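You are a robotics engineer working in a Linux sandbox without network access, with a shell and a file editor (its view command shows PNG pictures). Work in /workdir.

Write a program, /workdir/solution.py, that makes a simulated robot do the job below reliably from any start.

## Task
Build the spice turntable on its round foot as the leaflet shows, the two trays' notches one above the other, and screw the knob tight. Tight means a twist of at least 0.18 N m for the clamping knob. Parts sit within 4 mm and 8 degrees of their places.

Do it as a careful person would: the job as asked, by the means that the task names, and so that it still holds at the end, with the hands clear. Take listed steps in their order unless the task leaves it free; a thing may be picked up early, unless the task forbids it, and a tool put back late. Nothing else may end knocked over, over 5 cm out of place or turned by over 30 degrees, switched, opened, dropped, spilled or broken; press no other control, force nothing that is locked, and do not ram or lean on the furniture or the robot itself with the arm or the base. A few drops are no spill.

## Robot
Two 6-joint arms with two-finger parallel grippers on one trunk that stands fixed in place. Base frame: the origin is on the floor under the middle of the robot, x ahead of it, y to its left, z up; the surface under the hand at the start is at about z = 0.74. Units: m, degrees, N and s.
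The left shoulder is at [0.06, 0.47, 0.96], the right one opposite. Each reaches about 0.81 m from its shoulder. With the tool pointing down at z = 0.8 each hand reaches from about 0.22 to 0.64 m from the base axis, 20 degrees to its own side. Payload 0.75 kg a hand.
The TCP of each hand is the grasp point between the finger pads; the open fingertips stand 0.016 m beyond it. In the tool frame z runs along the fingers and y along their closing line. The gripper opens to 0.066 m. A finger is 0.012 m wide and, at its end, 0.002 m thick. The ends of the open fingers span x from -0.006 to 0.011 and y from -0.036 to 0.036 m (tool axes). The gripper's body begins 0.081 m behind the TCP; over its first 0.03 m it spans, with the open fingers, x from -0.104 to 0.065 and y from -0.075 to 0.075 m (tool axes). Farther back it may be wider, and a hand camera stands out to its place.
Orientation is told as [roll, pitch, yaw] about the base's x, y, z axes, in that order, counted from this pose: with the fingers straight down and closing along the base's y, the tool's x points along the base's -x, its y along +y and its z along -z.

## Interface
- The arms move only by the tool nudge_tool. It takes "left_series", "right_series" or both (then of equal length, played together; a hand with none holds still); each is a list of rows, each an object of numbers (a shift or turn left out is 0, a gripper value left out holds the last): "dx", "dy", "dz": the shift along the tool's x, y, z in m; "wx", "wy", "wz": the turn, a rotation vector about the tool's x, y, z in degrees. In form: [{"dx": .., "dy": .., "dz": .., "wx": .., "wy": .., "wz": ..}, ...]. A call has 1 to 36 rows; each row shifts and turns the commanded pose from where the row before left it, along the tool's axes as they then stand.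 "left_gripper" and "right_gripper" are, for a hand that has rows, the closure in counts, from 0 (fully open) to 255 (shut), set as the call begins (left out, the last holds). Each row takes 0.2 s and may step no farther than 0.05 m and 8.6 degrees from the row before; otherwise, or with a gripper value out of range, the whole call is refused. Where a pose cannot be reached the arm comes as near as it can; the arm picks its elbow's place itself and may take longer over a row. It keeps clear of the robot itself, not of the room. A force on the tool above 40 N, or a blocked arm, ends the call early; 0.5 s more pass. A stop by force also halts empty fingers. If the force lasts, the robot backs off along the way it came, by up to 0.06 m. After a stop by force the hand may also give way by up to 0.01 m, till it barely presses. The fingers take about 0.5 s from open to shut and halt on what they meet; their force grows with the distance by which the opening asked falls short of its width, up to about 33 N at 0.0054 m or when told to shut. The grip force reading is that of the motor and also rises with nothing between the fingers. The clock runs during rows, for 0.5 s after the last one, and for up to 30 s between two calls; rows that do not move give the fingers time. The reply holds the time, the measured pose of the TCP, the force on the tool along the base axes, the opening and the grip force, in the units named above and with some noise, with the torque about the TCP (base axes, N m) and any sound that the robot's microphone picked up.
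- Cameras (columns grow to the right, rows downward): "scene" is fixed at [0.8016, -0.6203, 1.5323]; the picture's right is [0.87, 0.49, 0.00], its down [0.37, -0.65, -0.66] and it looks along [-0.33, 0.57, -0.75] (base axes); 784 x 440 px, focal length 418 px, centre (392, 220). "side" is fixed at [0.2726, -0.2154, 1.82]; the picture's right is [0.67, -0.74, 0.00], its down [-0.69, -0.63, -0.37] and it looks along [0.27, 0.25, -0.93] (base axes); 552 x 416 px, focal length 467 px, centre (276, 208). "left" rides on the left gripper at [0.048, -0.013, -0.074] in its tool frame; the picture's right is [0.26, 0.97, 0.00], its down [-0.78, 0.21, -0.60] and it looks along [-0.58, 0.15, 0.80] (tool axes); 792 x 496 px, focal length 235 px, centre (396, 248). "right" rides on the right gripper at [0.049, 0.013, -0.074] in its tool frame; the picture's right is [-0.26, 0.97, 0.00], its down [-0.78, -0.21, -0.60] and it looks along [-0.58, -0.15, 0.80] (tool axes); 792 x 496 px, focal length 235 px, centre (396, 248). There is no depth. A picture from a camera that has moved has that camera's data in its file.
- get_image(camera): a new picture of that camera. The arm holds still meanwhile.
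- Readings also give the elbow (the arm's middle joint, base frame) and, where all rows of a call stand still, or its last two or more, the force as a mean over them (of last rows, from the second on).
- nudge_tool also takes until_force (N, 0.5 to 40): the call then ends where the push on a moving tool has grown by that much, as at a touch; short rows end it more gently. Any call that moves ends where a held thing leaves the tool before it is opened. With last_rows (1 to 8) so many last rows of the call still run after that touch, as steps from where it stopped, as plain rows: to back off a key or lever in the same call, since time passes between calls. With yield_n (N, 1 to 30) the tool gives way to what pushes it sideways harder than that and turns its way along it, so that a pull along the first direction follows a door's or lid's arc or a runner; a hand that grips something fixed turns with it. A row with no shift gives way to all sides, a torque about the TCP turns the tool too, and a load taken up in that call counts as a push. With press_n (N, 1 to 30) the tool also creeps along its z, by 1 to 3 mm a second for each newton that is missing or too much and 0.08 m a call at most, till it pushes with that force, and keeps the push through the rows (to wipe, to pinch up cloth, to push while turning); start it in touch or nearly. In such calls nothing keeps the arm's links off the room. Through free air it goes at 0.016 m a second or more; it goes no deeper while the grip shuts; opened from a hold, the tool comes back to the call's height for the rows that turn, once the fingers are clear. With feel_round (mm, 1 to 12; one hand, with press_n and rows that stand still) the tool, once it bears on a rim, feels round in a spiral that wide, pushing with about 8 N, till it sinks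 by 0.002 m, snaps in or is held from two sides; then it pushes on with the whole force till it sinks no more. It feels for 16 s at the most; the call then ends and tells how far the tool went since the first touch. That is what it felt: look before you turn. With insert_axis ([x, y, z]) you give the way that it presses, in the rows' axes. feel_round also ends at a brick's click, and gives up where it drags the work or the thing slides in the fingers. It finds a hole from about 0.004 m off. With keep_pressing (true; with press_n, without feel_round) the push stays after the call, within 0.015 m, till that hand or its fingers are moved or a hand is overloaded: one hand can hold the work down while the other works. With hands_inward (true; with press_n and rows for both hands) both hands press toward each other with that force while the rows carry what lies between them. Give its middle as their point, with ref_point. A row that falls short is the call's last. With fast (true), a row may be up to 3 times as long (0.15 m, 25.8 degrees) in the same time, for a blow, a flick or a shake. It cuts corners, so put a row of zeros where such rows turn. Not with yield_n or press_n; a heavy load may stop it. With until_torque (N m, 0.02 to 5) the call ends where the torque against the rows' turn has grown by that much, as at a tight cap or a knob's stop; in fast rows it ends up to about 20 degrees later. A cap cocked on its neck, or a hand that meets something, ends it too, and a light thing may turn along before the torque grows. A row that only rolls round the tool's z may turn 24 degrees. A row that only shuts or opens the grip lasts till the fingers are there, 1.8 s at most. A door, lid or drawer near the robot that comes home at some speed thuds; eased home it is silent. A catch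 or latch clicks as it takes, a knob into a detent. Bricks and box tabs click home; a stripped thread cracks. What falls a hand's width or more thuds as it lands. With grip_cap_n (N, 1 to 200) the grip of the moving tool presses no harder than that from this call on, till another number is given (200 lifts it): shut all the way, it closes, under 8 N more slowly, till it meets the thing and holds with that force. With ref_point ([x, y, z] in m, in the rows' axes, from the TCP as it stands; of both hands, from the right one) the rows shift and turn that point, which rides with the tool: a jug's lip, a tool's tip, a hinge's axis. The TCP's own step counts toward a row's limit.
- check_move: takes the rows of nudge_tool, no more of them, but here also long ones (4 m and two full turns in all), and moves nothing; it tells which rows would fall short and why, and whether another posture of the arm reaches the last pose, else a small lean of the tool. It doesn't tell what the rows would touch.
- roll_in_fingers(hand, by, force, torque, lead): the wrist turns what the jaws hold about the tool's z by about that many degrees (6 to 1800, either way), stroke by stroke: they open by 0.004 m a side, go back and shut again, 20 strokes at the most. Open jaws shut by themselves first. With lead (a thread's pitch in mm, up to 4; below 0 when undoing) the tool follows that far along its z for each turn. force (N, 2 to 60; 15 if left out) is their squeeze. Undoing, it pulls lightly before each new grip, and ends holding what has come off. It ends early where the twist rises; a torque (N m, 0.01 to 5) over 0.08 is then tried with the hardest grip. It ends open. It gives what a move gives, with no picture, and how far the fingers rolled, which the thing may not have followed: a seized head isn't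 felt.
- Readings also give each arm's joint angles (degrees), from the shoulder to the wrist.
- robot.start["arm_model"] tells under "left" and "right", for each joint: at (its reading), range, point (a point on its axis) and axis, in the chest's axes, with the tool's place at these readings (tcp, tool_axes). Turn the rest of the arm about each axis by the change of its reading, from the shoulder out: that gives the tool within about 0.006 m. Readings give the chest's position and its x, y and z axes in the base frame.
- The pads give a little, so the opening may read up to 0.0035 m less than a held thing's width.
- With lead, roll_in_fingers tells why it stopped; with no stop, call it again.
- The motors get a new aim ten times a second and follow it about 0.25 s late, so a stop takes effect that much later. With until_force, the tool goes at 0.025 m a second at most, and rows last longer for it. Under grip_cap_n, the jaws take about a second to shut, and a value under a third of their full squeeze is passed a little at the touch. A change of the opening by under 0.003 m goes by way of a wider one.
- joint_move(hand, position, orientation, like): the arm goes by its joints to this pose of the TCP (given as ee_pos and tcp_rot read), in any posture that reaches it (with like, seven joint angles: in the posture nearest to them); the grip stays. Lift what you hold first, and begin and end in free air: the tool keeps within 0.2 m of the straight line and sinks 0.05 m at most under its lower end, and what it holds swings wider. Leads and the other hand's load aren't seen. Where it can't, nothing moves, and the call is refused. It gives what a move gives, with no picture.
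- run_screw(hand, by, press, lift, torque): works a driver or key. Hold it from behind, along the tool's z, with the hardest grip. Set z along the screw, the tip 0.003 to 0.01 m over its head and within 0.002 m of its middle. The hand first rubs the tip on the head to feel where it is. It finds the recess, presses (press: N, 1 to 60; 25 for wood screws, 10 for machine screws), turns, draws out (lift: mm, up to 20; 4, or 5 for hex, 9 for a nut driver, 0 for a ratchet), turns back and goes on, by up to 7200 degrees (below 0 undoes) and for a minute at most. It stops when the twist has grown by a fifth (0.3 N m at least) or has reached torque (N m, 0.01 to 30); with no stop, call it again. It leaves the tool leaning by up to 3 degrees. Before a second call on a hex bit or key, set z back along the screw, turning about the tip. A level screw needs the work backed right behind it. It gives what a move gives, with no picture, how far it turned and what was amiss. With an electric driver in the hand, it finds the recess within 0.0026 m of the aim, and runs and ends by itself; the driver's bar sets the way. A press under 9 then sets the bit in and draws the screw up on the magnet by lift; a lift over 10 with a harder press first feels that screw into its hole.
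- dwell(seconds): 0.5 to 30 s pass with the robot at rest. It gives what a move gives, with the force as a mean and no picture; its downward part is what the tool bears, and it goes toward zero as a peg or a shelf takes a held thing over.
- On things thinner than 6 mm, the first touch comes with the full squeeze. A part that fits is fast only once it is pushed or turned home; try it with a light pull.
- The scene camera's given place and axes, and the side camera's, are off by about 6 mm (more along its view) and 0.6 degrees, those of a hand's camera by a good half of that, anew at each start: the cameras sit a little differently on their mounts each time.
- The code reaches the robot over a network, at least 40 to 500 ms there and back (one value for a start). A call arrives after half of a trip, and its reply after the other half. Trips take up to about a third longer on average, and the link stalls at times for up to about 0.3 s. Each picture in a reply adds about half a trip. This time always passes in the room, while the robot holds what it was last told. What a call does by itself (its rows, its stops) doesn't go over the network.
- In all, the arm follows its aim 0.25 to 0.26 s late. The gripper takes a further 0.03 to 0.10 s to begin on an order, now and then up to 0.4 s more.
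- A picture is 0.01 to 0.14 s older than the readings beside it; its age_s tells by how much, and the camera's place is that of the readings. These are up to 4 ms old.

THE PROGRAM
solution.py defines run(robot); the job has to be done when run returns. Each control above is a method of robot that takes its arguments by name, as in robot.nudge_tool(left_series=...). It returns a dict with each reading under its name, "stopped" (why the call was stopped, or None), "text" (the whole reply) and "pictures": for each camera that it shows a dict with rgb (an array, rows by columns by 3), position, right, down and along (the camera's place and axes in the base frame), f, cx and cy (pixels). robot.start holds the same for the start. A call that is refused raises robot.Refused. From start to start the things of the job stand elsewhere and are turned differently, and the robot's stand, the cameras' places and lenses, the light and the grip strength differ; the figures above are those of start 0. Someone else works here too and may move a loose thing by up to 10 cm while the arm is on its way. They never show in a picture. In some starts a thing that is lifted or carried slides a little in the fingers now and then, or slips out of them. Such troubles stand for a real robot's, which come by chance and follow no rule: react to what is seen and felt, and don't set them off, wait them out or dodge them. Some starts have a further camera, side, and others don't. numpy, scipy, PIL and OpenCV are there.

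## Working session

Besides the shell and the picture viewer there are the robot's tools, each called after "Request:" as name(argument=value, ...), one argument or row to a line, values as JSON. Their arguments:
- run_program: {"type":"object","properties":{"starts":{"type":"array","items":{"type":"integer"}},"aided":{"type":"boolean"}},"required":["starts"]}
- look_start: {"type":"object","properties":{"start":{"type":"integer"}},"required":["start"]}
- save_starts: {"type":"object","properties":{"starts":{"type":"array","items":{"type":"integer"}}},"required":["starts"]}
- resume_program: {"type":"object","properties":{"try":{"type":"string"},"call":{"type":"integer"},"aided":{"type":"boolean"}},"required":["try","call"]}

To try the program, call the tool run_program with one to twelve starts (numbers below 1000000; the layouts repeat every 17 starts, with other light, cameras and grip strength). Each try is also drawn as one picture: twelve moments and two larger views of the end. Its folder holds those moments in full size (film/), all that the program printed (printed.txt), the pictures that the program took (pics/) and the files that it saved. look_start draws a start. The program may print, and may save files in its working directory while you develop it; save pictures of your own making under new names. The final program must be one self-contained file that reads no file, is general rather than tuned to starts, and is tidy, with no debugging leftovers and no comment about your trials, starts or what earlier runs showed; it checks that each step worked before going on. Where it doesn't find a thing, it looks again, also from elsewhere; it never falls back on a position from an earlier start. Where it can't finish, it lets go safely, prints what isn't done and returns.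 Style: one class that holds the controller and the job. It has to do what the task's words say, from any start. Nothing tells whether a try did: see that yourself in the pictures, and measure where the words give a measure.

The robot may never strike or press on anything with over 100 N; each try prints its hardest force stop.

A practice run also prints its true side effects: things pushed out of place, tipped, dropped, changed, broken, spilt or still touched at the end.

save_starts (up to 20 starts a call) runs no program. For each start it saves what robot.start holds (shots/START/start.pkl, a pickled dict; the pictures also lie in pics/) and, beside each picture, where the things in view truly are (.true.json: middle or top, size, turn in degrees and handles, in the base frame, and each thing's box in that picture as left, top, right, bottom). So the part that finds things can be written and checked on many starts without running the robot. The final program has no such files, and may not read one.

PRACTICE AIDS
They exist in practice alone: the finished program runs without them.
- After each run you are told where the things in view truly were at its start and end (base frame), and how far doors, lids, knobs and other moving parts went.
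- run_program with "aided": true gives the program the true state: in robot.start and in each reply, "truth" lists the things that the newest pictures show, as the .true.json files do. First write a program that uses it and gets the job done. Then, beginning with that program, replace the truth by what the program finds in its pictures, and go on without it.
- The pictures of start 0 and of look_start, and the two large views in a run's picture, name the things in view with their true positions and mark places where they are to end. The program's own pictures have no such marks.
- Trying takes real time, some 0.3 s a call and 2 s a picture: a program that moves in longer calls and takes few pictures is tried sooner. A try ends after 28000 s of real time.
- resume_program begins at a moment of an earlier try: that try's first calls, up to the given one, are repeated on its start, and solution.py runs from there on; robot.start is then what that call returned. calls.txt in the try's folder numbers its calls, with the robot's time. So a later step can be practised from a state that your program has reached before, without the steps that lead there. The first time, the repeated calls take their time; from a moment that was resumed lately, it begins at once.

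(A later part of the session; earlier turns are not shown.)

```bash
cd /workdir && cat src/70_stack.py
```

```text
    # ------------------------------------------------------------ turning the stack

    def built(self, *kinds):
        """The parts of some kinds that are in their places, from the bottom up."""
        return sorted((thing for thing in self.all_of(*kinds) if thing.built), key=lambda thing: self.pose(thing)[2, 3])

    def plan_spin(self, angle):
        """The easiest arm and grasp for turning the stack on its bearing, or None."""
        plans, axis = [], upright(self.pose(*self.built("pole")))
        for arm, thing in product(self.arms, self.built("pole") + self.built("support", "tray", "tube", "collar")[-1:]):
            ways = self.ways_to_take(arm, thing, PARTS[thing.kind].width * MM + 0.009, 22 * DEG)
            if ways:
                grasps, costs = ways
                turns = axis @ turn(Z, np.linspace(0, angle, 9))[:, None] @ inverse(axis)
                postures = self.solve(arm, turns @ self.pose(thing) @ grasps)
                costs = 0.5 * costs + strain(postures).max(0)
                costs[np.abs(np.diff(postures, axis=0)).max((0, 2)) > 1.2] = np.inf
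                k = costs.argmin()
                plans.append(Record(cost=costs[k], arm=arm, thing=thing, grasp=grasps[k]))
        return cheapest(plans)

    def spin(self, plan, angle):
        arm, (pole,) = plan.arm, self.built("pole")
        self.close_on(plan)
        axis = upright(self.pose(pole))
        turns = axis @ turn(Z, np.linspace(0, angle, int(abs(angle) / (6 * DEG)) + 2)) @ inverse(axis)
        path = self.solve(arm, turns @ self.pose(arm.hand))
        self.drive(arm, path[1:] + arm.joints - path[0], free=False)
        self.assume(pole, pole.parent, turns[-1] @ axis, doubt(0.3, 0.2, 1, 8))
        self.back_off(arm)
        self.watch()

    def turn_to_suit(self, planner, easy):
        """A planner's plan. Where that is not easy, the stack is first turned to a better heading."""
        plan = planner(np.inf)
        for pole in self.built("pole") * 2:
            limit, step, choice = plan.cost - 1 if plan else np.inf, pole.step, None
            for angle in np.array([40, -40, 80, -80, 120, -120, 160, -160]) * DEG:
                if limit > easy - 1:
                    pole.step = step @ turn(Z, angle)
                    option, pole.step = planner(limit), step
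                    grasp = option and self.plan_spin(angle)
                    if grasp:
                        limit, choice = option.cost, (grasp, angle)
            if not choice:
                break
            self.spin(*choice)
            plan = planner(np.inf)
        return plan

    # ------------------------------------------------------------ the foot

    def in_the_way(self, plan):
        """The things that the foot or the hand would meet on the way to a site, or that the trays would cover."""
        way = between(self.pose(plan.thing), plan.goal, 20)
        tools = np.r_[way @ plan.grasp, way[[0, -1]] @ plan.grasp @ shift(-0.04 * Z)]
        hand = np.concatenate(self.arm_balls(plan.arm, self.solve(plan.arm, tools), OPEN))
        rim = np.concatenate(carry(way, np.r_[circle(70, 8), circle(35, 8, 12)] * MM))
        balls, result = np.r_[hand, np.c_[rim, np.zeros(len(rim))]], []
        for thing in self.things:
            if thing.known and not thing.parent and thing is not plan.thing:
                pose, small = self.pose(thing), thing.kind in SMALL
                gap = np.min(distance(thing.shape, carry(inverse(pose), balls[:, :3])) - balls[:, 3])
                keep_off = (0.085 if thing.kind in ("bearing", "pole") else 0.115) + thing.shape.breadth
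                if gap < 0.01 * small or small and norm((pose - plan.goal)[:2, 3]) < keep_off:
                    result.append(thing)
        return result

    def is_at(self, foot, site, within=0.015):
        return norm((self.pose(foot) - site)[:2, 3] * (1, 0.6)) < within

    def plan_site(self, foot):
        """The arm, grasp and site for the foot that need least clearing."""
        small, plans = [thing for thing in self.all_of(*SMALL) if thing.known], []
        turns, knob = np.arange(-3, 4) * 15 * DEG, self.pose(*self.all_of("knob"))
        for site, gone in product(SITES, (small, [thing for thing in small if thing.kind != "pole"])):
            for thing in gone:
                thing.known = False
            options = [self.plan_transfer(foot, site @ turn(Z, yaw_of(self.pose(foot)) + turns), 3 * np.abs(turns), arms=[arm])
                       for arm in self.arms]
            for thing in gone:
                thing.known = True
            for plan in filter(None, options):
                plan.clear = self.in_the_way(plan)
                plan.cost += 20 * abs(site[1, 3]) + 2 * (site[1, 3] * knob[1, 3] < 0) - 2 * self.is_at(foot, site)
                plan.cost += sum(2 + 10 * thing.shape.height if thing.kind in SMALL else 30 for thing in plan.clear)
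                plans.append(plan)
        return cheapest(plans)

    def bring_foot(self):
        """Clears the way, and slides the foot, which is too heavy to lift, to where both hands can build."""
        self.free_hands()
        for _ in range(8):
            foot, = self.located("foot")
            plan = self.plan_site(foot)
            if plan is None:
                raise RuntimeError("the foot is out of reach")
            clear = sorted((thing for thing in plan.clear if thing.kind in SMALL), key=lambda thing: -thing.shape.height)
            aside = next(filter(None, map(self.plan_aside, clear)), None)
            if aside is None:
                break
            self.put_aside(aside)
        if not self.is_at(foot, plan.goal):
            self.take_hold(plan)
            self.drag(plan.arm, plan.goal)
            self.release_foot(plan.arm)
            if not self.sees(plan.arm, foot) or not self.is_at(foot, plan.goal):
                raise RuntimeError("the foot has not come to its site")
        foot.built = True

    def release_foot(self, arm):
        self.sees(arm, arm.held)
        pose = upright(self.pose(arm.held))
        pose[2, 3] = TABLE
        self.let_go(arm, None, pose, doubt(3, 0.2, 0.1, 0.1))

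    # ------------------------------------------------------------ putting parts in

    def bring_over(self, arm, anchor, place, within):
        self.make_way(self.other(arm), self.pose(anchor)[:3, 3])
        self.travel(arm, self.posture_near(arm, self.tool_for(arm, shift(0.007 * Z) @ self.pose(anchor) @ place)))
        self.line_up(arm, anchor, place, within)

    def ease_in(self, arm, anchor, seat, entry, radius):
        """Sets the load into a round hole: tipped, its low edge finds the wall, then it is righted."""
        inward = unit((arm.shoulder - self.pose(anchor))[:3, 3] * (1, 1, 0))

        def at(back, height, tip):
            goal = self.pose(anchor) @ seat
            pivot = shift(carry(goal @ inverse(self.in_hand(arm)), self.lowest_point(arm)))
            return shift(height * Z - back * inward) @ pivot @ turn(np.cross(Z, inward), tip) @ inverse(pivot) @ goal

        tip, back, aside = 8 * DEG, 2.8 * MM, 135 * radius * inward
        self.bring_over(arm, anchor, inverse(self.pose(anchor)) @ at(back, entry + radius * tip + 4 * MM, tip), 0.9 * MM)
        self.guide(arm, (at(back, entry, tip), -2 * Z, 4), (at(0, entry, tip), aside - 2 * Z, 3),
                   (at(0, entry - MM, tip), aside - 2 * Z, 2), (at(0, entry - 3 * MM, 0), 0.7 * aside - 3 * Z, 5),
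                   (at(0, entry - 0.01, 0), -Z, 3))
        self.check_depth(arm, at(0, max(entry - 6 * MM, entry / 2), 0))
        self.guide(arm, (at(0, 0, 0), -3 * Z, int(entry / 0.004)), (at(0, 0, 0), -10 * Z, 3))

    def thread(self, arm, pole, seat, entry, drop):
        """Leads the load down the square pole, wiggling it over the pole's shoulder."""
        def at(height, wiggle=0):
            return self.pose(pole) @ shift(max(height, 0) * Z) @ turn(Z, wiggle * DEG) @ seat

        self.bring_over(arm, pole, shift((entry + 0.005) * Z) @ seat, MM)
        self.guide(arm, (at(entry - 0.016), 0 * Z, 5), (at(entry - 0.022, 3), -Z, 3),
                   (at(entry - 0.026, -3), -Z, 3), (at(entry - 0.035), -Z, 3))
        self.check_depth(arm, at(max(entry - 0.028, 5 * MM)))
        self.guide(arm, (at(drop + 0.005), -Z, int((entry - drop) / 0.008)), (at(drop), -2 * Z, 3))

    def slot_in(self, arm, tray, seat):
        """Slides a divider down between the tray's guides."""
        self.bring_over(arm, tray, shift(0.026 * Z) @ seat, MM)
        self.line_up(arm, tray, shift(0.014 * Z) @ seat, 0.8 * MM)
        goal = self.pose(tray) @ seat
        self.guide(arm, (shift(0.006 * Z) @ goal, -Z, 4), (goal, -3 * Z, 3))

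    def start_thread(self, arm, pole, seat):
        """Sets the knob on the stud and turns it till the thread has it."""
        seats = seat @ alike("knob")
        poses = shift(0.02 * Z) @ self.pose(pole) @ seats @ turn(Z, -np.arange(0, 201, 10) * DEG)[:, None]
        strains = np.maximum.accumulate(strain(self.solve(arm, self.tool_for(arm, poses))))
        seat = seats[np.argmin(np.minimum(strains, 3).mean(0) + strains[0])]
        self.bring_over(arm, pole, shift(0.01 * Z) @ seat, 0.7 * MM)
        self.guide(arm, (self.pose(pole) @ shift(MM * Z) @ seat, -3 * Z, 6))
        poses = self.pose(arm.held) @ turn(Z, -np.arange(0, 201, 5) * DEG)
        reached = np.isfinite(np.cumsum(strain(self.solve(arm, shift(0.02 * Z) @ self.tool_for(arm, poses)))))
        self.guide(arm, *[(pose, -3 * Z, 1) for pose in poses[:max(reached.sum(), 1)]])

    def check_depth(self, arm, pose):
        """Raises unless the load has come down as far as a pose, and not beside it."""
        miss = carry(self.pose(arm.hand) - self.tool_for(arm, pose), self.lowest_point(arm))
        if miss[2] > 0 or norm(miss[:2]) > (6 if arm.held.kind == "divider" else 13) * MM:
            raise RuntimeError(f"the {arm.held.kind} has not gone in")

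    def goals(self, step, anchor):
        """The poses in which a step's part is in its place."""
        ways = alike({"pole": "foot", "tray": "pole"}.get(step.kind, step.kind))
        if step.kind == "tray" and self.built("tray"):
            heading = yaw_of(inverse(self.pose(anchor)) @ self.pose(*self.built("tray")))
            ways = turn(Z, [heading - wrap(heading, np.pi / 2)])
        return self.pose(anchor) @ step.seat @ ways

    def plan_step(self, step, anchor, limit):
        goals = self.goals(step, anchor)
        costs = 0.5 * np.abs(wrap(yaw_of(goals) - 45 * DEG)) * (step.name == "lower tray")
        return cheapest(self.plan_transfer(thing, goals, costs, step.entry, step.drop, limit) for thing in self.loose(step.kind))

    def plan_remedy(self, planner, kind, limit):
        return cheapest(plan for plan in map(planner, self.loose(kind)) if plan and plan.cost < limit)

    def prepare(self, step, anchor):
        """A plan for a step. A part that lies awkwardly is first stood up, handed over, or got into the open."""
        aside, nudge = (self.plan_aside, self.put_aside), (self.plan_nudge, self.nudge)
        remedies = [aside, (self.plan_hand_over, self.hand_over), nudge, (self.plan_clearing, self.put_aside)]
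        fair, mild = {"tray": (4, nudge), "divider": (np.inf, None)}.get(step.kind, (6, aside))
        for attempt in range(6):
            self.located(step.kind)
            plan = self.turn_to_suit(partial(self.plan_step, step, anchor), 4 if step.kind in ("tray", "divider") else 50)
            if plan and (plan.cost < fair or attempt):
                return plan
            for planner, remedy in [mild] if plan else remedies:
                way = self.turn_to_suit(partial(self.plan_remedy, planner, step.kind), 50)
                if way:
                    remedy(way)
                    break
            if not plan and not way:
                break
        for thing in self.loose(step.kind):
            thing.misses += 3
        raise RuntimeError(f"there is no way to take the {step.name}")

    def insert(self, step, anchor, plan, seat):
        """Brings the load into its place, and makes sure of that while still holding it."""
        arm = plan.arm
        if step.anchor == "foot":
            self.ease_in(arm, anchor, seat, step.entry, 0.022 if step.kind == "bearing" else 0.01)
        elif step.anchor == "tray":
            self.slot_in(arm, anchor, seat)
        elif step.kind == "knob":
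            self.start_thread(arm, anchor, seat)
        else:
            self.thread(arm, anchor, seat, step.entry, plan.drop)
        self.guide(arm, (self.pose(plan.thing), max(arm.push[2], -4) * Z, 2))
        self.watch()
        self.check_depth(arm, shift((plan.drop + 3 * MM + min(step.entry / 8, 7 * MM)) * Z) @ self.pose(anchor) @ seat)

    def sits(self, step, anchor):
        """Tells whether a part has been seen in a step's place, and counts it as built in if so."""
        for thing in self.all_of(step.kind):
            goals = self.goals(step, anchor)
            errors = inverse(goals) @ self.pose(thing)
            k = norm(to_twist(errors)[:, 3:], axis=1).argmin()
            middle = thing.shape.middle
            if (thing.known and not thing.built and all(thing is not arm.held for arm in self.arms)
                    and norm(errors[k, :3, 3] if step.kind == "pole" else carry(errors[k], middle) - middle) < 3 * MM
                    and tilt_of(errors[k]) < 7 * DEG and abs(yaw_of(errors[k])) < 30 * DEG):
                self.assume(thing, anchor, self.pose(thing) if step.kind == "pole" else goals[k], SEAT_PLAY)
                thing.built = True
                return True
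        return False

    def install(self, step):
        """Does one step of the leaflet, and sees that the part sits."""
        anchor, (foot,) = self.built(step.anchor)[-1], self.built("foot")
        self.free_hands(keep=step.kind)
        self.located(step.kind)
        if self.sits(step, anchor):
            return
        if not self.built("tray") and not any(self.is_at(foot, site, 0.025) for site in SITES):
            self.bring_foot()
        plan = self.prepare(step, anchor)
        arm, thing, seat = plan.arm, plan.thing, inverse(self.pose(anchor)) @ plan.goal
        self.pick(plan)
        try:
            self.insert(step, anchor, plan, seat)
        except RuntimeError:
            # What slips out right over its place may well land in it.
            if arm.width > arm.least_width or norm((self.pose(thing) - plan.goal)[:2, 3]) > 0.02:
                raise
        self.let_go(arm, anchor, self.pose(anchor) @ seat, doubt(0.8, 2.5 + 0.2 * plan.drop / MM, 1.5, 3))
        if not self.sees(arm, thing):
            self.forget(thing)
        if not self.sits(step, anchor):
            thing.dropped = True
            raise RuntimeError(f"the {step.name} is not seen in its place")

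    # ------------------------------------------------------------ tightening

    def plan_brace(self, limit):
        """Which hand stops the upper tray with shut fingers in its notch, and how, while the other turns the knob."""
        tray, plans = self.pose(self.built("tray")[-1]), []
        aside, radius, lean = np.array(list(product((0, -10), (0.085, 0.075), (70, 60)))).T
        stops = (shift(np.outer(radius, X) + (0, -0.024, 0.01)) @ turn(Z, aside * DEG) @ turn(Y, lean * DEG)
                 @ POINTING_DOWN @ shift(-PINCH))
        for arm in self.arms:
            postures = self.solve(arm, tray @ stops)
            balls = self.arm_balls(arm, postures, 0)
            local = carry(inverse(tray), balls[..., :3])
            swept = (np.maximum(norm(local[..., :2], axis=2) - 0.115, 0.139 - local[..., 2]) - balls[..., 3]).min(1)
            costs = (strain(postures) + strain(self.solve(arm, tray @ stops @ shift(-0.05 * Z))) / 2
                     + self.crowding(self.gaps(balls).min(1) / 2) + self.crowding(swept / 3)
                     + strain(self.solve(self.other(arm), self.over(self.other(arm), carry(tray, 0.1 * Z)))))
            plans.append(Record(cost=costs.min(), arm=arm, stop=stops[costs.argmin()]))
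        return cheapest(plan for plan in plans if plan.cost < limit)

    @staticmethod
    def over(arm, point, roll=0.0):
        """The tool pointing straight down at a point, with the wrist rolled from its middle."""
        ahead = point - arm.shoulder[:3, 3]
        return shift(point) @ turn(Z, np.arctan2(ahead[1], ahead[0]) - roll) @ POINTING_DOWN

    def height_on_pole(self, thing):
        return (inverse(self.pose(thing.parent)) @ self.pose(thing))[2, 3]

    def centre_on(self, arm, knob):
        """Brings the open fingers round the knob, by sight."""
        self.assume(knob, knob.parent, self.pose(knob.parent) @ shift(self.height_on_pole(knob) * Z), doubt(0.3, 2, 0.6, 0))
        if not self.shows([knob], self.watch()):
            raise RuntimeError("the knob is not seen on the pole")
        tool = shift(carry(self.pose(knob), 0.022 * Z)) @ turn(Z, yaw_of(self.pose(arm.hand) @ POINTING_DOWN)) @ POINTING_DOWN
        tool = tool @ shift(-MM * X)
        if (self.pose(arm.hand) - tool)[2, 3] > 0.015:
            self.settle(arm, shift(0.025 * Z) @ tool, within=1.2 * MM, tries=3)
        self.settle(arm, tool, within=1.2 * MM, tries=3)
        self.relax(arm)

    def stroke(self, arm, knob):
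        """Turns the knob as far as the wrist goes or till it is tight. Returns the highest twist felt."""
        self.roll(arm, -160 * DEG - arm.joints[5])
        self.centre_on(arm, knob)
        self.roll(arm, 10 * DEG)
        idle, twists = arm.twist, [0.0]
        self.grip(arm, 0)
        while arm.joints[5] < 145 * DEG and abs(arm.width - 0.0407) < 1.5 * MM and twists[-1] < FIRM_TWIST:
            self.roll(arm, min((50 if twists[-1] < 0.07 else 18) * DEG, 155 * DEG - arm.joints[5]))
            twists.append(arm.twist - idle)
        self.note_stroke(arm, idle, twists)
        self.grip(arm, 0.056)
        return max(twists)

    def note_stroke(self, arm, idle, twists):
        pass

    def tighten(self):
        (knob,), tray, plan = self.built("knob"), self.built("tray")[-1], self.plan_brace(np.inf)
        if plan is None:
            raise RuntimeError("no hand reaches the notch")
        brace, arm = plan.arm, self.other(plan.arm)
        self.make_way(brace, self.pose(knob)[:3, 3])
        self.grip(arm, 0.056)
        self.travel(arm, self.solve(arm, self.over(arm, carry(self.pose(knob), 0.055 * Z))))
        self.grip(brace, 0)
        self.travel(brace, self.solve(brace, self.pose(tray) @ plan.stop @ shift(-0.05 * Z)))
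        self.watch()
        self.settle(brace, self.pose(tray) @ plan.stop, PINCH, 1.5 * MM, 3)
        self.relax(brace)
        for _ in range(14):
            twist = self.stroke(arm, knob)
            if twist >= TIGHT_TWIST and self.height_on_pole(knob) < KNOB_HOME + 4 * MM:
                break
        else:
            raise RuntimeError("the knob does not get tight")
        self.glide(brace, self.pose(brace.hand) @ shift((0, -0.004, -0.06)))
        self.make_way(brace, self.pose(knob)[:3, 3])
        self.back_off(arm)

    def straighten(self):
        """Stands the pole upright in the play of its bearing."""
        (foot, knob), arm = self.built("foot", "knob"), min(self.arms, key=lambda arm: abs(self.pose(arm.hand)[1, 3]))
        for _ in range(5):
            self.watch()
            lean = (self.pose(knob) - self.pose(foot))[:3, 3] * (1, 1, 0)
            self.note_lean(lean)
            if norm(lean) < 2 * MM:
                return
            self.grip(arm, 0.056)
            self.travel(arm, self.solve(arm, self.over(arm, carry(self.pose(knob), 0.055 * Z))))
            self.centre_on(arm, knob)
            self.grip(arm, 0.038)
            for _ in range(3):
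                self.watch()
                self.glide(arm, shift((self.pose(foot) - self.pose(knob))[:3, 3] * (1, 1, 0)) @ self.pose(arm.hand), 2 * MM)
            self.back_off(arm)
        raise RuntimeError("the pole leans")

    def note_lean(self, lean):
        pass
```

```bash
cd /workdir && cat src/10_geometry.py src/35_tables.py src/40_filter.py
```

```text
"""Builds the spice turntable with two soft arms.

Edge models of the parts are fitted to the camera pictures. One Kalman filter holds the places
of all parts together with the errors of the arms and cameras, so every look also calibrates
the robot. Each step of the leaflet is planned, carried out, looked at and, if need be, redone.
Lengths are in metres and angles in radians, except in the drawings of the parts (millimetres).
"""
from contextlib import suppress
from functools import lru_cache, partial
from itertools import product
from types import SimpleNamespace as Record

import cv2
import numpy as np
from numpy.linalg import norm
from scipy.sparse.csgraph import dijkstra
from scipy.spatial.transform import Rotation

MM, DEG = 1e-3, np.pi / 180
X, Y, Z = np.eye(3)
TABLE, STAND, STAND_EDGE = 0.74, 0.833, 0.17
WALLS = {"left": 0.635, "right": 0.675}


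# ---------------------------------------------------------------- poses

def unit(vectors):
    return vectors / np.maximum(norm(vectors, axis=-1, keepdims=True), 1e-12)


def shift(offset):
    """The pose (or stack of poses) that shifts by an offset."""
    offset = np.asarray(offset, float)
    pose = np.tile(np.eye(4), offset.shape[:-1] + (1, 1))
    pose[..., :3, 3] = offset
    return pose


def turn(axis, angle=1.0):
    """The pose (or stack of poses) that turns by the rotation vector axis * angle."""
    vector = np.asarray(angle, float)[..., None] * axis
    pose = shift(np.zeros(vector.shape))
    matrices = Rotation.from_rotvec(vector.reshape(-1, 3)).as_matrix()
    pose[..., :3, :3] = matrices.reshape(vector.shape + (3,))
    return pose


def inverse(pose):
    back = np.array(pose)
    back[..., :3, :3] = np.swapaxes(pose[..., :3, :3], -1, -2)
    back[..., :3, 3:] = -back[..., :3, :3] @ pose[..., :3, 3:]
    return back


def carry(pose, points):
    """Points given in a pose's own axes, in the axes that the pose is given in."""
    if np.ndim(points) == 1:
        return pose[..., :3, :3] @ points + pose[..., :3, 3]
    return points @ np.swapaxes(pose[..., :3, :3], -1, -2) + pose[..., None, :3, 3]


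def from_twist(twist):
    return shift(twist[..., :3]) @ turn(twist[..., 3:])


def to_twist(pose):
    return np.concatenate([pose[..., :3, 3], Rotation.from_matrix(pose[..., :3, :3]).as_rotvec()], -1)


def between(start, end, count):
    """Evenly spaced poses on the straight way from one pose to another."""
    return start @ from_twist(np.linspace(0, 1, count)[:, None] * to_twist(inverse(start) @ end))


def effort_of(poses):
    """The steps between poses, counted in brisk rows."""
    steps = to_twist(inverse(poses[:-1]) @ poses[1:])
    return np.maximum(norm(steps[:, :3], axis=1) / 0.03, norm(steps[:, 3:], axis=1) / (6 * DEG))


def wrap(angle, period=2 * np.pi):
    return (angle + period / 2) % period - period / 2


def yaw_of(pose):
    return np.arctan2(pose[..., 1, 0] - pose[..., 0, 1], pose[..., 0, 0] + pose[..., 1, 1])


def tilt_of(pose):
    return np.arccos(np.clip(pose[..., 2, 2], -1, 1))


def upright(pose):
    return shift(pose[..., :3, 3]) @ turn(Z, yaw_of(pose))


def doubt(across, along, tilt, spin):
    """Standard deviations of a pose, from millimetres across and along its z, and degrees."""
    return np.array([across * MM, across * MM, along * MM, tilt * DEG, tilt * DEG, spin * DEG])


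# ---------------------------------------------------------------- the arm

JOINT_AXES = np.array([Z, Y, Y, X, Y, X])
JOINT_STEPS = shift([(0, 0, 0), (0, 0, 0), (0.05955, 0, 0.3), (0.3, 0, 0), (0, 0, 0), (0, 0, 0)])
UPPER_ARM, ELBOW_SET, FOREARM, HAND = np.hypot(0.05955, 0.3), np.arctan2(0.05955, 0.3), 0.3, 0.1997
FLANGE = shift(HAND * X) @ turn(Y, 90 * DEG)
# The range in use keeps clear of the stretched elbow and the straight wrist.
JOINT_LOW = np.array([-100, -70, -68, -160, 7, -168]) * DEG
JOINT_HIGH = np.array([100, 69, 80, 160, 122, 168]) * DEG
JOINT_STIFFNESS = np.array([65, 265, 227, 65, 60, 25])
OPEN = 0.066


def joint_steps(joints):
    return JOINT_STEPS @ turn(JOINT_AXES, joints)


def chain(steps):
    """The poses of a chain's links from the steps between them."""
    links = np.array(steps)
    for k in range(1, links.shape[-3]):
        links[..., k, :, :] = links[..., k - 1, :, :] @ links[..., k, :, :]
    return links


def tool_pose(joints):
    """The tool of an ideal arm, seen from its shoulder."""
    return chain(joint_steps(joints))[..., 5, :, :] @ FLANGE


def joints_for(pose):
    """The inverse of tool_pose; a pose out of reach gives a stretched elbow."""
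    wrist = pose[..., :3, 3] - HAND * pose[..., :3, 2]
    span = np.clip(norm(wrist, axis=-1), 0.02, UPPER_ARM + FOREARM - 1e-9)
    waist = np.arctan2(wrist[..., 1], wrist[..., 0])
    rise = np.arccos((span ** 2 + UPPER_ARM ** 2 - FOREARM ** 2) / (2 * span * UPPER_ARM))
    shoulder = np.arctan2(norm(wrist[..., :2], axis=-1), wrist[..., 2]) - rise - ELBOW_SET
    bend = np.arccos((span ** 2 - UPPER_ARM ** 2 - FOREARM ** 2) / (2 * UPPER_ARM * FOREARM))
    elbow = bend + ELBOW_SET - np.pi / 2
    rest = turn(Y, -shoulder - elbow) @ turn(Z, -waist) @ pose @ inverse(FLANGE)
    return np.stack([waist, shoulder, elbow, np.arctan2(rest[..., 1, 0], -rest[..., 2, 0]),
                     np.arccos(np.clip(rest[..., 0, 0], -1, 1)),
                     np.arctan2(rest[..., 0, 1], rest[..., 0, 2])], -1)


def strain(joints):
    """0 for an easy posture, growing to about 1 at the end of the range, infinite beyond."""
    room = np.minimum(joints - JOINT_LOW, JOINT_HIGH - joints)
    return np.where(room.min(-1) > 0, np.exp(-np.abs(room) / (10 * DEG)).sum(-1), np.inf)


def give(joints, point, force):
    """How far the command must lead for a point that rides on the tool to push with a force."""
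    links = chain(joint_steps(joints))
    levers = carry(tool_pose(joints), point)[..., None, :] - links[..., :3, 3]
    axes = np.einsum("...ijk,ik->...ij", links[..., :3, :3], JOINT_AXES)
    return np.sum(axes * np.cross(levers, force[..., None, :]), -1) / JOINT_STIFFNESS


def lag(joints, trend):
    """How far weight and friction keep the joints behind their command after moving one way (-1 to 1)."""
    reach = norm(carry(tool_pose(joints), -0.1 * Z)[..., :2], axis=-1)[..., None]
    friction = (0.27, 0.05, 0.36, 0.08, 0.08, 0.24) + reach * (0, 1.4, 0.2, 0, 0, 0)
    return (friction * trend - reach * (0, 3.4, -1.5, 0, 0, 0)) * DEG


# ---------------------------------------------------------------- ways to hold the parts

HAND_WOBBLE = doubt(0.5, 0.5, 0.12, 0.15)
GRIP_PLAY = np.array([1 * MM, 0.4 * MM, 1 * MM, 1.2 * DEG, 2.5 * DEG, 1.5 * DEG])
POLE_PLAY, SEAT_PLAY, TABLE_PLAY = doubt(0.2, 0.1, 0.7, 3), doubt(0.3, 0.6, 0.6, 1.5), doubt(3, 0.3, 0.3, 3)
TIGHT_TWIST, FIRM_TWIST = 0.22, 0.27
SURE_MATCH, GOOD_MATCH, FAIR_MATCH = 0.7, 0.58, 0.45
PINCH = np.array([3 * MM, 0, 11 * MM])
POINTING_DOWN = turn(Y, np.pi)

INVENTORY = {"right board": 1, "left board": 1, "leaflet": 1, "tray": 2, "foot": 1, "divider": 4,
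             "pole": 1, "support": 2, "tube": 1, "bearing": 1, "collar": 1, "knob": 1}
FURNITURE, LARGE, SMALL = list(INVENTORY)[:3], list(INVENTORY)[3:5], list(INVENTORY)[5:]

# Width between the fingers and heights of the grip (mm), its headings and best lean (degrees),
# how often the part repeats round its axis, and whether it may go in upside down.
PARTS = {
    "foot": Record(width=58, heights=[31], headings=range(0, 360, 15), lean=20, repeats=24, flips=False),
    "bearing": Record(width=44, heights=[13], headings=range(0, 360, 15), lean=15, repeats=24, flips=True),
    "pole": Record(width=16, heights=[125, 160, 200, 95], headings=range(0, 360, 10), lean=35, repeats=4, flips=False),
    "support": Record(width=48, heights=[20], headings=range(5, 360, 10), lean=30, repeats=4, flips=False),
    "tray": Record(width=34, heights=[14, 19], headings=range(0, 360, 5), lean=30, repeats=1, flips=False),
    "divider": Record(width=5, heights=[22], headings=(0, 180), lean=25, repeats=2, flips=True),
    "tube": Record(width=29, heights=[48, 32], headings=range(5, 360, 10), lean=30, repeats=4, flips=True),
    "collar": Record(width=32, heights=[10, 13], headings=range(5, 360, 10), lean=25, repeats=4, flips=True),
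    "knob": Record(width=41, heights=[13, 18], headings=range(0, 360, 15), lean=0, repeats=24, flips=False),
}
# Grips for parts that lie flat or upside down, with the poses in the part's axes that they are counted from.
SPARE_GRIPS = {
    "divider": Record(width=38, heights=[4.5, 5.5], headings=(0, 180), lean=15,
                      frames=np.concatenate(shift([[(x, 0, 0.019)] for x in (-0.029, 0.029)]) @ turn(X, [np.pi / 2, -np.pi / 2]))),
    "support": Record(width=48, heights=[-17], headings=range(5, 360, 10), lean=15, frames=turn(X, [np.pi])),
    "knob": Record(width=41, heights=[-14], headings=range(0, 360, 15), lean=15, frames=turn(X, [np.pi])),
}

POLE_SEAT, KNOB_HOME = shift(0.0214 * Z), 0.2163
# The leaflet's steps after the foot: the part, what carries it, its seat there, how far above the
# seat it first meets the work, and how far it may slide down by itself.
STEPS = [Record(name=name, kind=name.split()[-1], anchor=anchor, seat=seat, entry=entry * MM, drop=drop * MM)
         for name, anchor, seat, entry, drop in (
    ("bearing", "foot", shift(0.04 * Z), 6, 0),
    ("pole", "foot", POLE_SEAT, 35, 0),
    ("lower support", "pole", shift(0.0403 * Z), 190, 40),
    ("lower tray", "pole", shift(0.0663 * Z), 164, 40),
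    ("first divider", "tray", turn(Z, 90 * DEG) @ shift((0.0605, 0, 0.0035)), 24, 0),
    ("second divider", "tray", turn(Z, 180 * DEG) @ shift((0.0605, 0, 0.0035)), 24, 0),
    ("tube", "pole", shift(0.0903 * Z), 140, 40),
    ("upper support", "pole", shift(0.1503 * Z), 80, 20),
    ("upper tray", "pole", shift(0.1763 * Z), 54, 20),
    ("third divider", "tray", turn(Z, 90 * DEG) @ shift((0.0605, 0, 0.0035)), 24, 0),
    ("fourth divider", "tray", turn(Z, 180 * DEG) @ shift((0.0605, 0, 0.0035)), 24, 0),
    ("collar", "pole", shift(0.2003 * Z), 30, 10),
    ("knob", "pole", shift(0.2255 * Z), 5, 0))]
# Places for the foot where both hands reach the top of the pole from straight above.
SITES = shift([(0.305, y, TABLE) for y in (-0.03, 0.03, -0.06, 0.06)])


def cheapest(plans):
    return min((plan for plan in plans if plan and np.isfinite(plan.cost)), key=lambda plan: plan.cost, default=None)


def alike(kind):
    """The poses, in a part's own axes, in which it looks and fits the same."""
    part = PARTS[kind]
    poses = turn(Z, np.arange(part.repeats) * 2 * np.pi / part.repeats)
    return np.r_[poses, poses @ shift(shape_of(kind).height * Z) @ turn(X, np.pi)] if part.flips else poses


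@lru_cache(None)
def grasps_of(kind, side, spare):
    """The tool's poses on a part that touch it with the pads alone, and their costs."""
    part, shape = (SPARE_GRIPS if spare else PARTS)[kind], shape_of(kind)
    frames = (part.frames if spare else alike(kind)[::part.repeats])[:, None]
    leans = [*range(-60, -20, 15), -20, -10, *range(0, 81, 5)]
    rank, heading, lean = np.array(list(product(range(len(part.heights)), part.headings, leans))).T
    poses = (shift(np.outer(np.take(part.heights, rank), Z * MM)) @ turn(Z, heading * DEG) @ turn(Y, -lean * DEG)
             @ POINTING_DOWN @ shift(-PINCH))
    costs = 0.3 * rank + np.minimum(((lean - part.lean) / 22) ** 2, 1 + np.abs(lean - part.lean) / 30)
    # The square pole is best held by its flats, but its edges will do.
    skew = wrap(heading, 90) * (kind == "pole")
    squared, costs, fits = turn(Z, -skew * DEG) @ poses, costs + np.minimum(np.abs(skew) / 15, 1.5), True
    for extra, back, least in ((0, 0, -0.6), (5, 0, 1), (5, 12, 1), (5, 25, 1)):
        balls = hand_balls(side, part.width + extra)
        points = carry(frames[0] @ squared @ shift(-back * MM * Z), balls[:, :3])
        gaps = distance(shape, points.reshape(-1, 3)).reshape(len(poses), -1) - balls[:, 3]
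        fits &= gaps.min(1) > least * MM
    return np.concatenate(frames @ poses[fits]), np.tile(costs[fits], len(frames))


class TurntableBuilder:
    """The controller and the job."""

    def __init__(self, robot):
        self.robot = robot
        self.random = np.random.default_rng(0)
        self.nodes, self.things, self.arms, self.cameras = [], [], [], {}
        self.errors, self.covariance = np.zeros((0, 4, 4)), np.zeros((0, 0))
        for name, side in (("left", 1), ("right", -1)):
            self.arms.append(self.add_arm(name, side))
        for name, picture in robot.start["pictures"].items():
            if name not in self.cameras:
                self.cameras[name] = self.add_node(None, self.camera_pose(picture), doubt(5, 11, 0.5, 0.5), arm=None)
        self.add_thing("stand", shift(STAND * Z), doubt(2, 2, 0.1, 0.1))
        for kind, count in INVENTORY.items():
            for _ in range(count):
                self.forget(self.add_thing(kind, np.eye(4), np.zeros(6)))

    # ------------------------------------------------------------ the filter

    def add_node(self, parent, step, deviations, **more):
        """A pose in the filter: its parent's pose, then a known step, then an estimated error."""
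        node = Record(slot=len(self.nodes), parent=parent, step=step, **more)
        self.nodes.append(node)
        self.errors = np.concatenate([self.errors, [np.eye(4)]])
        self.covariance = np.pad(self.covariance, (0, 6))
        self.loosen(node, deviations)
        return node

    def drop_nodes(self, count):
        """Keeps only so many of the filter's nodes."""
        self.nodes, self.errors = self.nodes[:count], self.errors[:count]
        self.covariance = self.covariance[:6 * count, :6 * count]

    def add_arm(self, name, side):
        start = self.robot.start
        arm = Record(name=name, side=side, links=[], held=None, joints=None, bias=np.zeros(6), push=np.zeros(3),
                     trend=np.zeros(6), shoulder=shift((0.06, 0.47 * side, 0.96)), wall=WALLS[name], leaning=False)
        arm.base = self.add_node(None, arm.shoulder, doubt(3, 3, 0.1, 0.1))
        for axis in JOINT_AXES:
            deviations = doubt(0.4, 0.4, 0.05, 0.05) + np.r_[0, 0, 0, axis] * (2.5 if axis[0] else 1.0) * DEG
            arm.links.append(self.add_node((arm.links or [arm.base])[-1], np.eye(4), deviations))
        arm.hand = self.add_node(arm.links[-1], FLANGE, HAND_WOBBLE)
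        arm.pinch = self.add_node(arm.hand, shift(PINCH), np.zeros(6))
        arm.fingers = [self.add_node(arm.hand, np.eye(4), np.zeros(6), kind=kind, shape=shape_of(kind))
                       for kind in ("near finger", "far finger")]
        self.read_arm(arm, start)
        arm.command = self.command_for(arm, arm.joints, arm.trend)
        picture = start["pictures"].get(name) or self.robot.get_image(camera=name)["pictures"][name]
        mount = inverse(arm.shoulder @ tool_pose(arm.joints)) @ self.camera_pose(picture)
        self.cameras[name] = self.add_node(arm.hand, mount, doubt(2.5, 3.5, 0.3, 0.3), arm=arm)
        return arm

    def add_thing(self, kind, pose, deviations):
        thing = self.add_node(None, pose, deviations, kind=kind, shape=shape_of(kind), known=True, built=False,
                              dropped=False, misses=0, tried=[])
        self.things.append(thing)
        return thing

    def pose(self, node):
        return np.eye(4) if node is None else self.pose(node.parent) @ node.step @ self.errors[node.slot]

    @staticmethod
    def span(node):
        return slice(6 * node.slot, 6 * node.slot + 6)

    def loosen(self, node, deviations):
        self.covariance[self.span(node), self.span(node)] += np.diag(np.square(deviations))

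    def fade(self, node, keep, deviations):
        """Keeps only a share of what is known about a node's error."""
        self.errors[node.slot] = from_twist(keep * to_twist(self.errors[node.slot]))
        self.covariance[self.span(node)] *= keep
        self.covariance[:, self.span(node)] *= keep
        self.loosen(node, deviations * np.sqrt(1 - keep ** 2))

    def assume(self, thing, parent, pose, deviations):
        """Takes a thing to be at a pose, riding on a parent from now on."""
        thing.parent, thing.step, thing.known, thing.misses = parent, inverse(self.pose(parent)) @ pose, True, 0
        self.fade(thing, 0, deviations)

    def motion(self, node):
        """How a node moves, as a twist about the base's origin, with each error in the filter."""
        result = np.zeros((6, len(self.covariance)))
        while node is not None:
            pose, block = self.pose(node), result[:, self.span(node)]
            block[:3, :3] = block[3:, 3:] = pose[:3, :3]
            block[:3, 3:] = np.cross(pose[:3, 3], pose[:3, :3].T).T
            node = node.parent
        return result

    def read_arm(self, arm, reply):
        reading = shift(reply[arm.name + "_ee_pos"])
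        reading[:3, :3] = Rotation.from_euler("xyz", reply[arm.name + "_tcp_rot"], degrees=True).as_matrix() * (-1, 1, -1)
        joints = joints_for(inverse(arm.shoulder) @ reading)
        if arm.joints is not None:
            self.fade(arm.hand, np.exp(-0.02 - np.abs(joints - arm.joints).max() / 0.6), HAND_WOBBLE)
        arm.joints, arm.width, arm.force = joints, reply[arm.name + "_width"], np.array(reply[arm.name + "_force"])
        arm.twist, arm.reply = reply[arm.name + "_torque"][2], reply
        for finger, sign in zip(arm.fingers, (-1, 1)):
            finger.step = shift(sign * arm.width / 2 * Y)
        for link, step in zip(arm.links, joint_steps(joints)):
            link.step = step

    # ------------------------------------------------------------ seeing

    @staticmethod
    def camera_pose(picture):
        pose = shift(picture["position"])
        pose[:3, :3] = Rotation.from_matrix(np.c_[picture["right"], picture["down"], picture["along"]]).as_matrix()
        return pose

    def take_view(self, name, picture=None):
        picture = picture or self.robot.get_image(camera=name)["pictures"][name]
        camera = self.cameras[name]
        view = Record(name=name, camera=camera, live=True, good=not camera.arm, focal=picture["f"], fields={},
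                      centre=np.array([picture["cx"], picture["cy"]]) - 0.5,
                      image=cv2.GaussianBlur(np.asarray(picture["rgb"], np.float32), (0, 0), 0.6))
        balls = np.concatenate([self.arm_balls(arm, arm.joints[None], arm.width)[0]
                                for arm in self.arms if arm is not camera.arm])
        view.balls = balls[balls[:, 3] > 0]
        self.aim_views([view])
        return view

    def aim_views(self, views):
        """Brings views up to date with the filter."""
        for view in views:
            pose = self.pose(view.camera)
            if view.live:
                view.fingers = [(finger.shape, self.pose(finger)) for arm in self.arms for finger in arm.fingers]
            else:
                view.fingers = [(shape, pose @ inverse(view.pose) @ place) for shape, place in view.fingers]
            view.pose = pose

    def trace(self, things, views):
        """The outlines of things in the views that show them."""
        blockers = [(thing.shape, self.pose(thing)) for thing in self.things if thing.known]
        traces = []
        for view, thing in product(views, things):
            trace = outline(view, thing.shape, self.pose(thing), view.fingers + blockers)
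            trace.view, trace.thing = view, thing
            if len(trace.local) >= 12:
                traces.append(trace)
        return traces

    def match(self, traces):
        """The share of the outlines that lies on edges of the pictures."""
        found = total = 1e-9
        for trace in traces:
            pixels, depth = project(trace.view, carry(self.pose(trace.thing), trace.local))
            offsets, clear = seek_edges(trace.view, pixels, trace.normal, 1.2)
            weights = np.where(trace.rim, 1.0, 0.5)
            slack = np.minimum(0.8 + 0.25 * MM * trace.view.focal / depth, 2)
            found += np.sum(weights * np.minimum(1.5 * clear, 1) * (np.abs(offsets) < slack))
            total += weights.sum()
        return found / (total + 4)

    def sweep(self, traces, size, reach):
        """A coarse search, as far as the filter and a reach in pixels allow, for where the outlines meet edges."""
        probes, across = [], []
        for trace in traces:
            some = slice(None, None, len(trace.local) // 100 + 1)
            pixels, _, slopes = pixel_slopes(trace.view, carry(self.pose(trace.thing), trace.local[some]))
            probes.append((trace.view, pixels, slopes @ trace.lever, doubled(trace.normal[some])))
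            across.extend(np.einsum("ij,ijk->ik", trace.normal[some], slopes @ trace.lever))
        _, blurs, ways = np.linalg.svd(np.array(across) / np.sqrt(len(across)), full_matrices=False)
        if norm(blurs) < 1.8:
            return np.zeros(size)
        ways, blurs = ways[blurs > 0.25], blurs[blurs > 0.25]
        blur = norm(np.minimum(blurs, reach))
        tries = self.random.normal(size=(int(np.clip(200 * blur, 400, 3000)), len(ways))) * np.minimum(reach / blurs, 1.1)
        tries[0] = 0
        for scale in [s for s in (16, 16, 8, 8, 8, 4, 4, 4) if s < blur / 1.5] + [2, 2, 2, 1, 1]:
            score = -0.15 * np.sum(tries ** 2, 1)
            for view, pixels, slopes, normals in probes:
                moved = pixels + (tries @ (slopes.reshape(-1, size) @ ways.T).T).reshape(len(tries), -1, 2)
                score += np.einsum("ijk,jk->i", sample(edge_field(view, scale), (moved + 0.5) / scale - 0.5), normals)
            best = tries[np.argsort(-score)[:20]]
            scatter = self.random.normal(size=(400, len(ways))) * self.random.uniform(0.15, 1, (400, 1))
            tries = np.r_[best, np.repeat(best, 20, 0) + scatter * np.minimum(scale / blurs, 0.9)]
        return best[0] @ ways

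    def fit(self, things, views, need, reach=np.inf):
        """Fits things to views and returns the match. The filter takes in a good fit."""
        traces = self.trace(things, views)
        if not traces:
            return 0.0
        motions = {(id(t.view), t.thing.slot): self.motion(t.thing) - self.motion(t.view.camera) for t in traces}
        stacked = np.concatenate(list(motions.values()))
        sizes, ways = np.linalg.eigh(stacked @ self.covariance @ stacked.T)
        gain = self.covariance @ stacked.T @ ways[:, sizes > 1e-13] / np.sqrt(sizes[sizes > 1e-13])
        before, size = self.errors, gain.shape[1]

        def apply(change):
            self.errors = before @ from_twist((gain @ change).reshape(-1, 6))
            self.aim_views(views)

        def with_levers(found):
            found = [t for t in found if (id(t.view), t.thing.slot) in motions]
            for t in found:
                t.lever = motions[id(t.view), t.thing.slot] @ gain
            return found

        change = self.sweep(with_levers(traces), size, reach)
        for spread, anew in ((3, change.any()), (2.5, False), (2, False), (1.5, True), (1.2, False), (1.2, False)):
            apply(change)
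            traces = with_levers(self.trace(things, views)) if anew else traces
            information, pull = np.eye(size), -change
            for trace in traces:
                pixels, depth, slopes = pixel_slopes(trace.view, carry(self.pose(trace.thing), trace.local))
                slopes = np.einsum("ij,ijk->ik", trace.normal, slopes) @ trace.lever
                offsets, clear = seek_edges(trace.view, pixels, trace.normal, spread)
                noise = 0.3 ** 2 + (0.12 * MM * trace.view.focal / depth) ** 2
                weights = clear / (1 + offsets ** 2 / (0.3 * spread ** 2 + 3 * noise)) ** 2
                weights *= min(1, 30 / max(weights.sum(), 1)) / noise
                # A whole outline may show a little too large or too small.
                swell = np.sum(trace.normal * (pixels - pixels.mean(0)), 1)
                swell *= np.sqrt(noise / np.mean(swell ** 2 + 1))
                weighted = slopes.T * weights
                weighted -= np.outer(weighted @ swell, weights * swell) / (1 + weights @ swell ** 2)
                information += weighted @ slopes
                pull = pull + weighted @ offsets
            change = change + np.linalg.solve(information, pull)
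        apply(change)
        quality = self.match(traces) if change @ change < 30 + size else 0.0
        if quality >= need:
            self.covariance -= gain @ (np.eye(size) - np.linalg.inv(information)) @ gain.T
        else:
            apply(np.zeros(size))
        return quality
```

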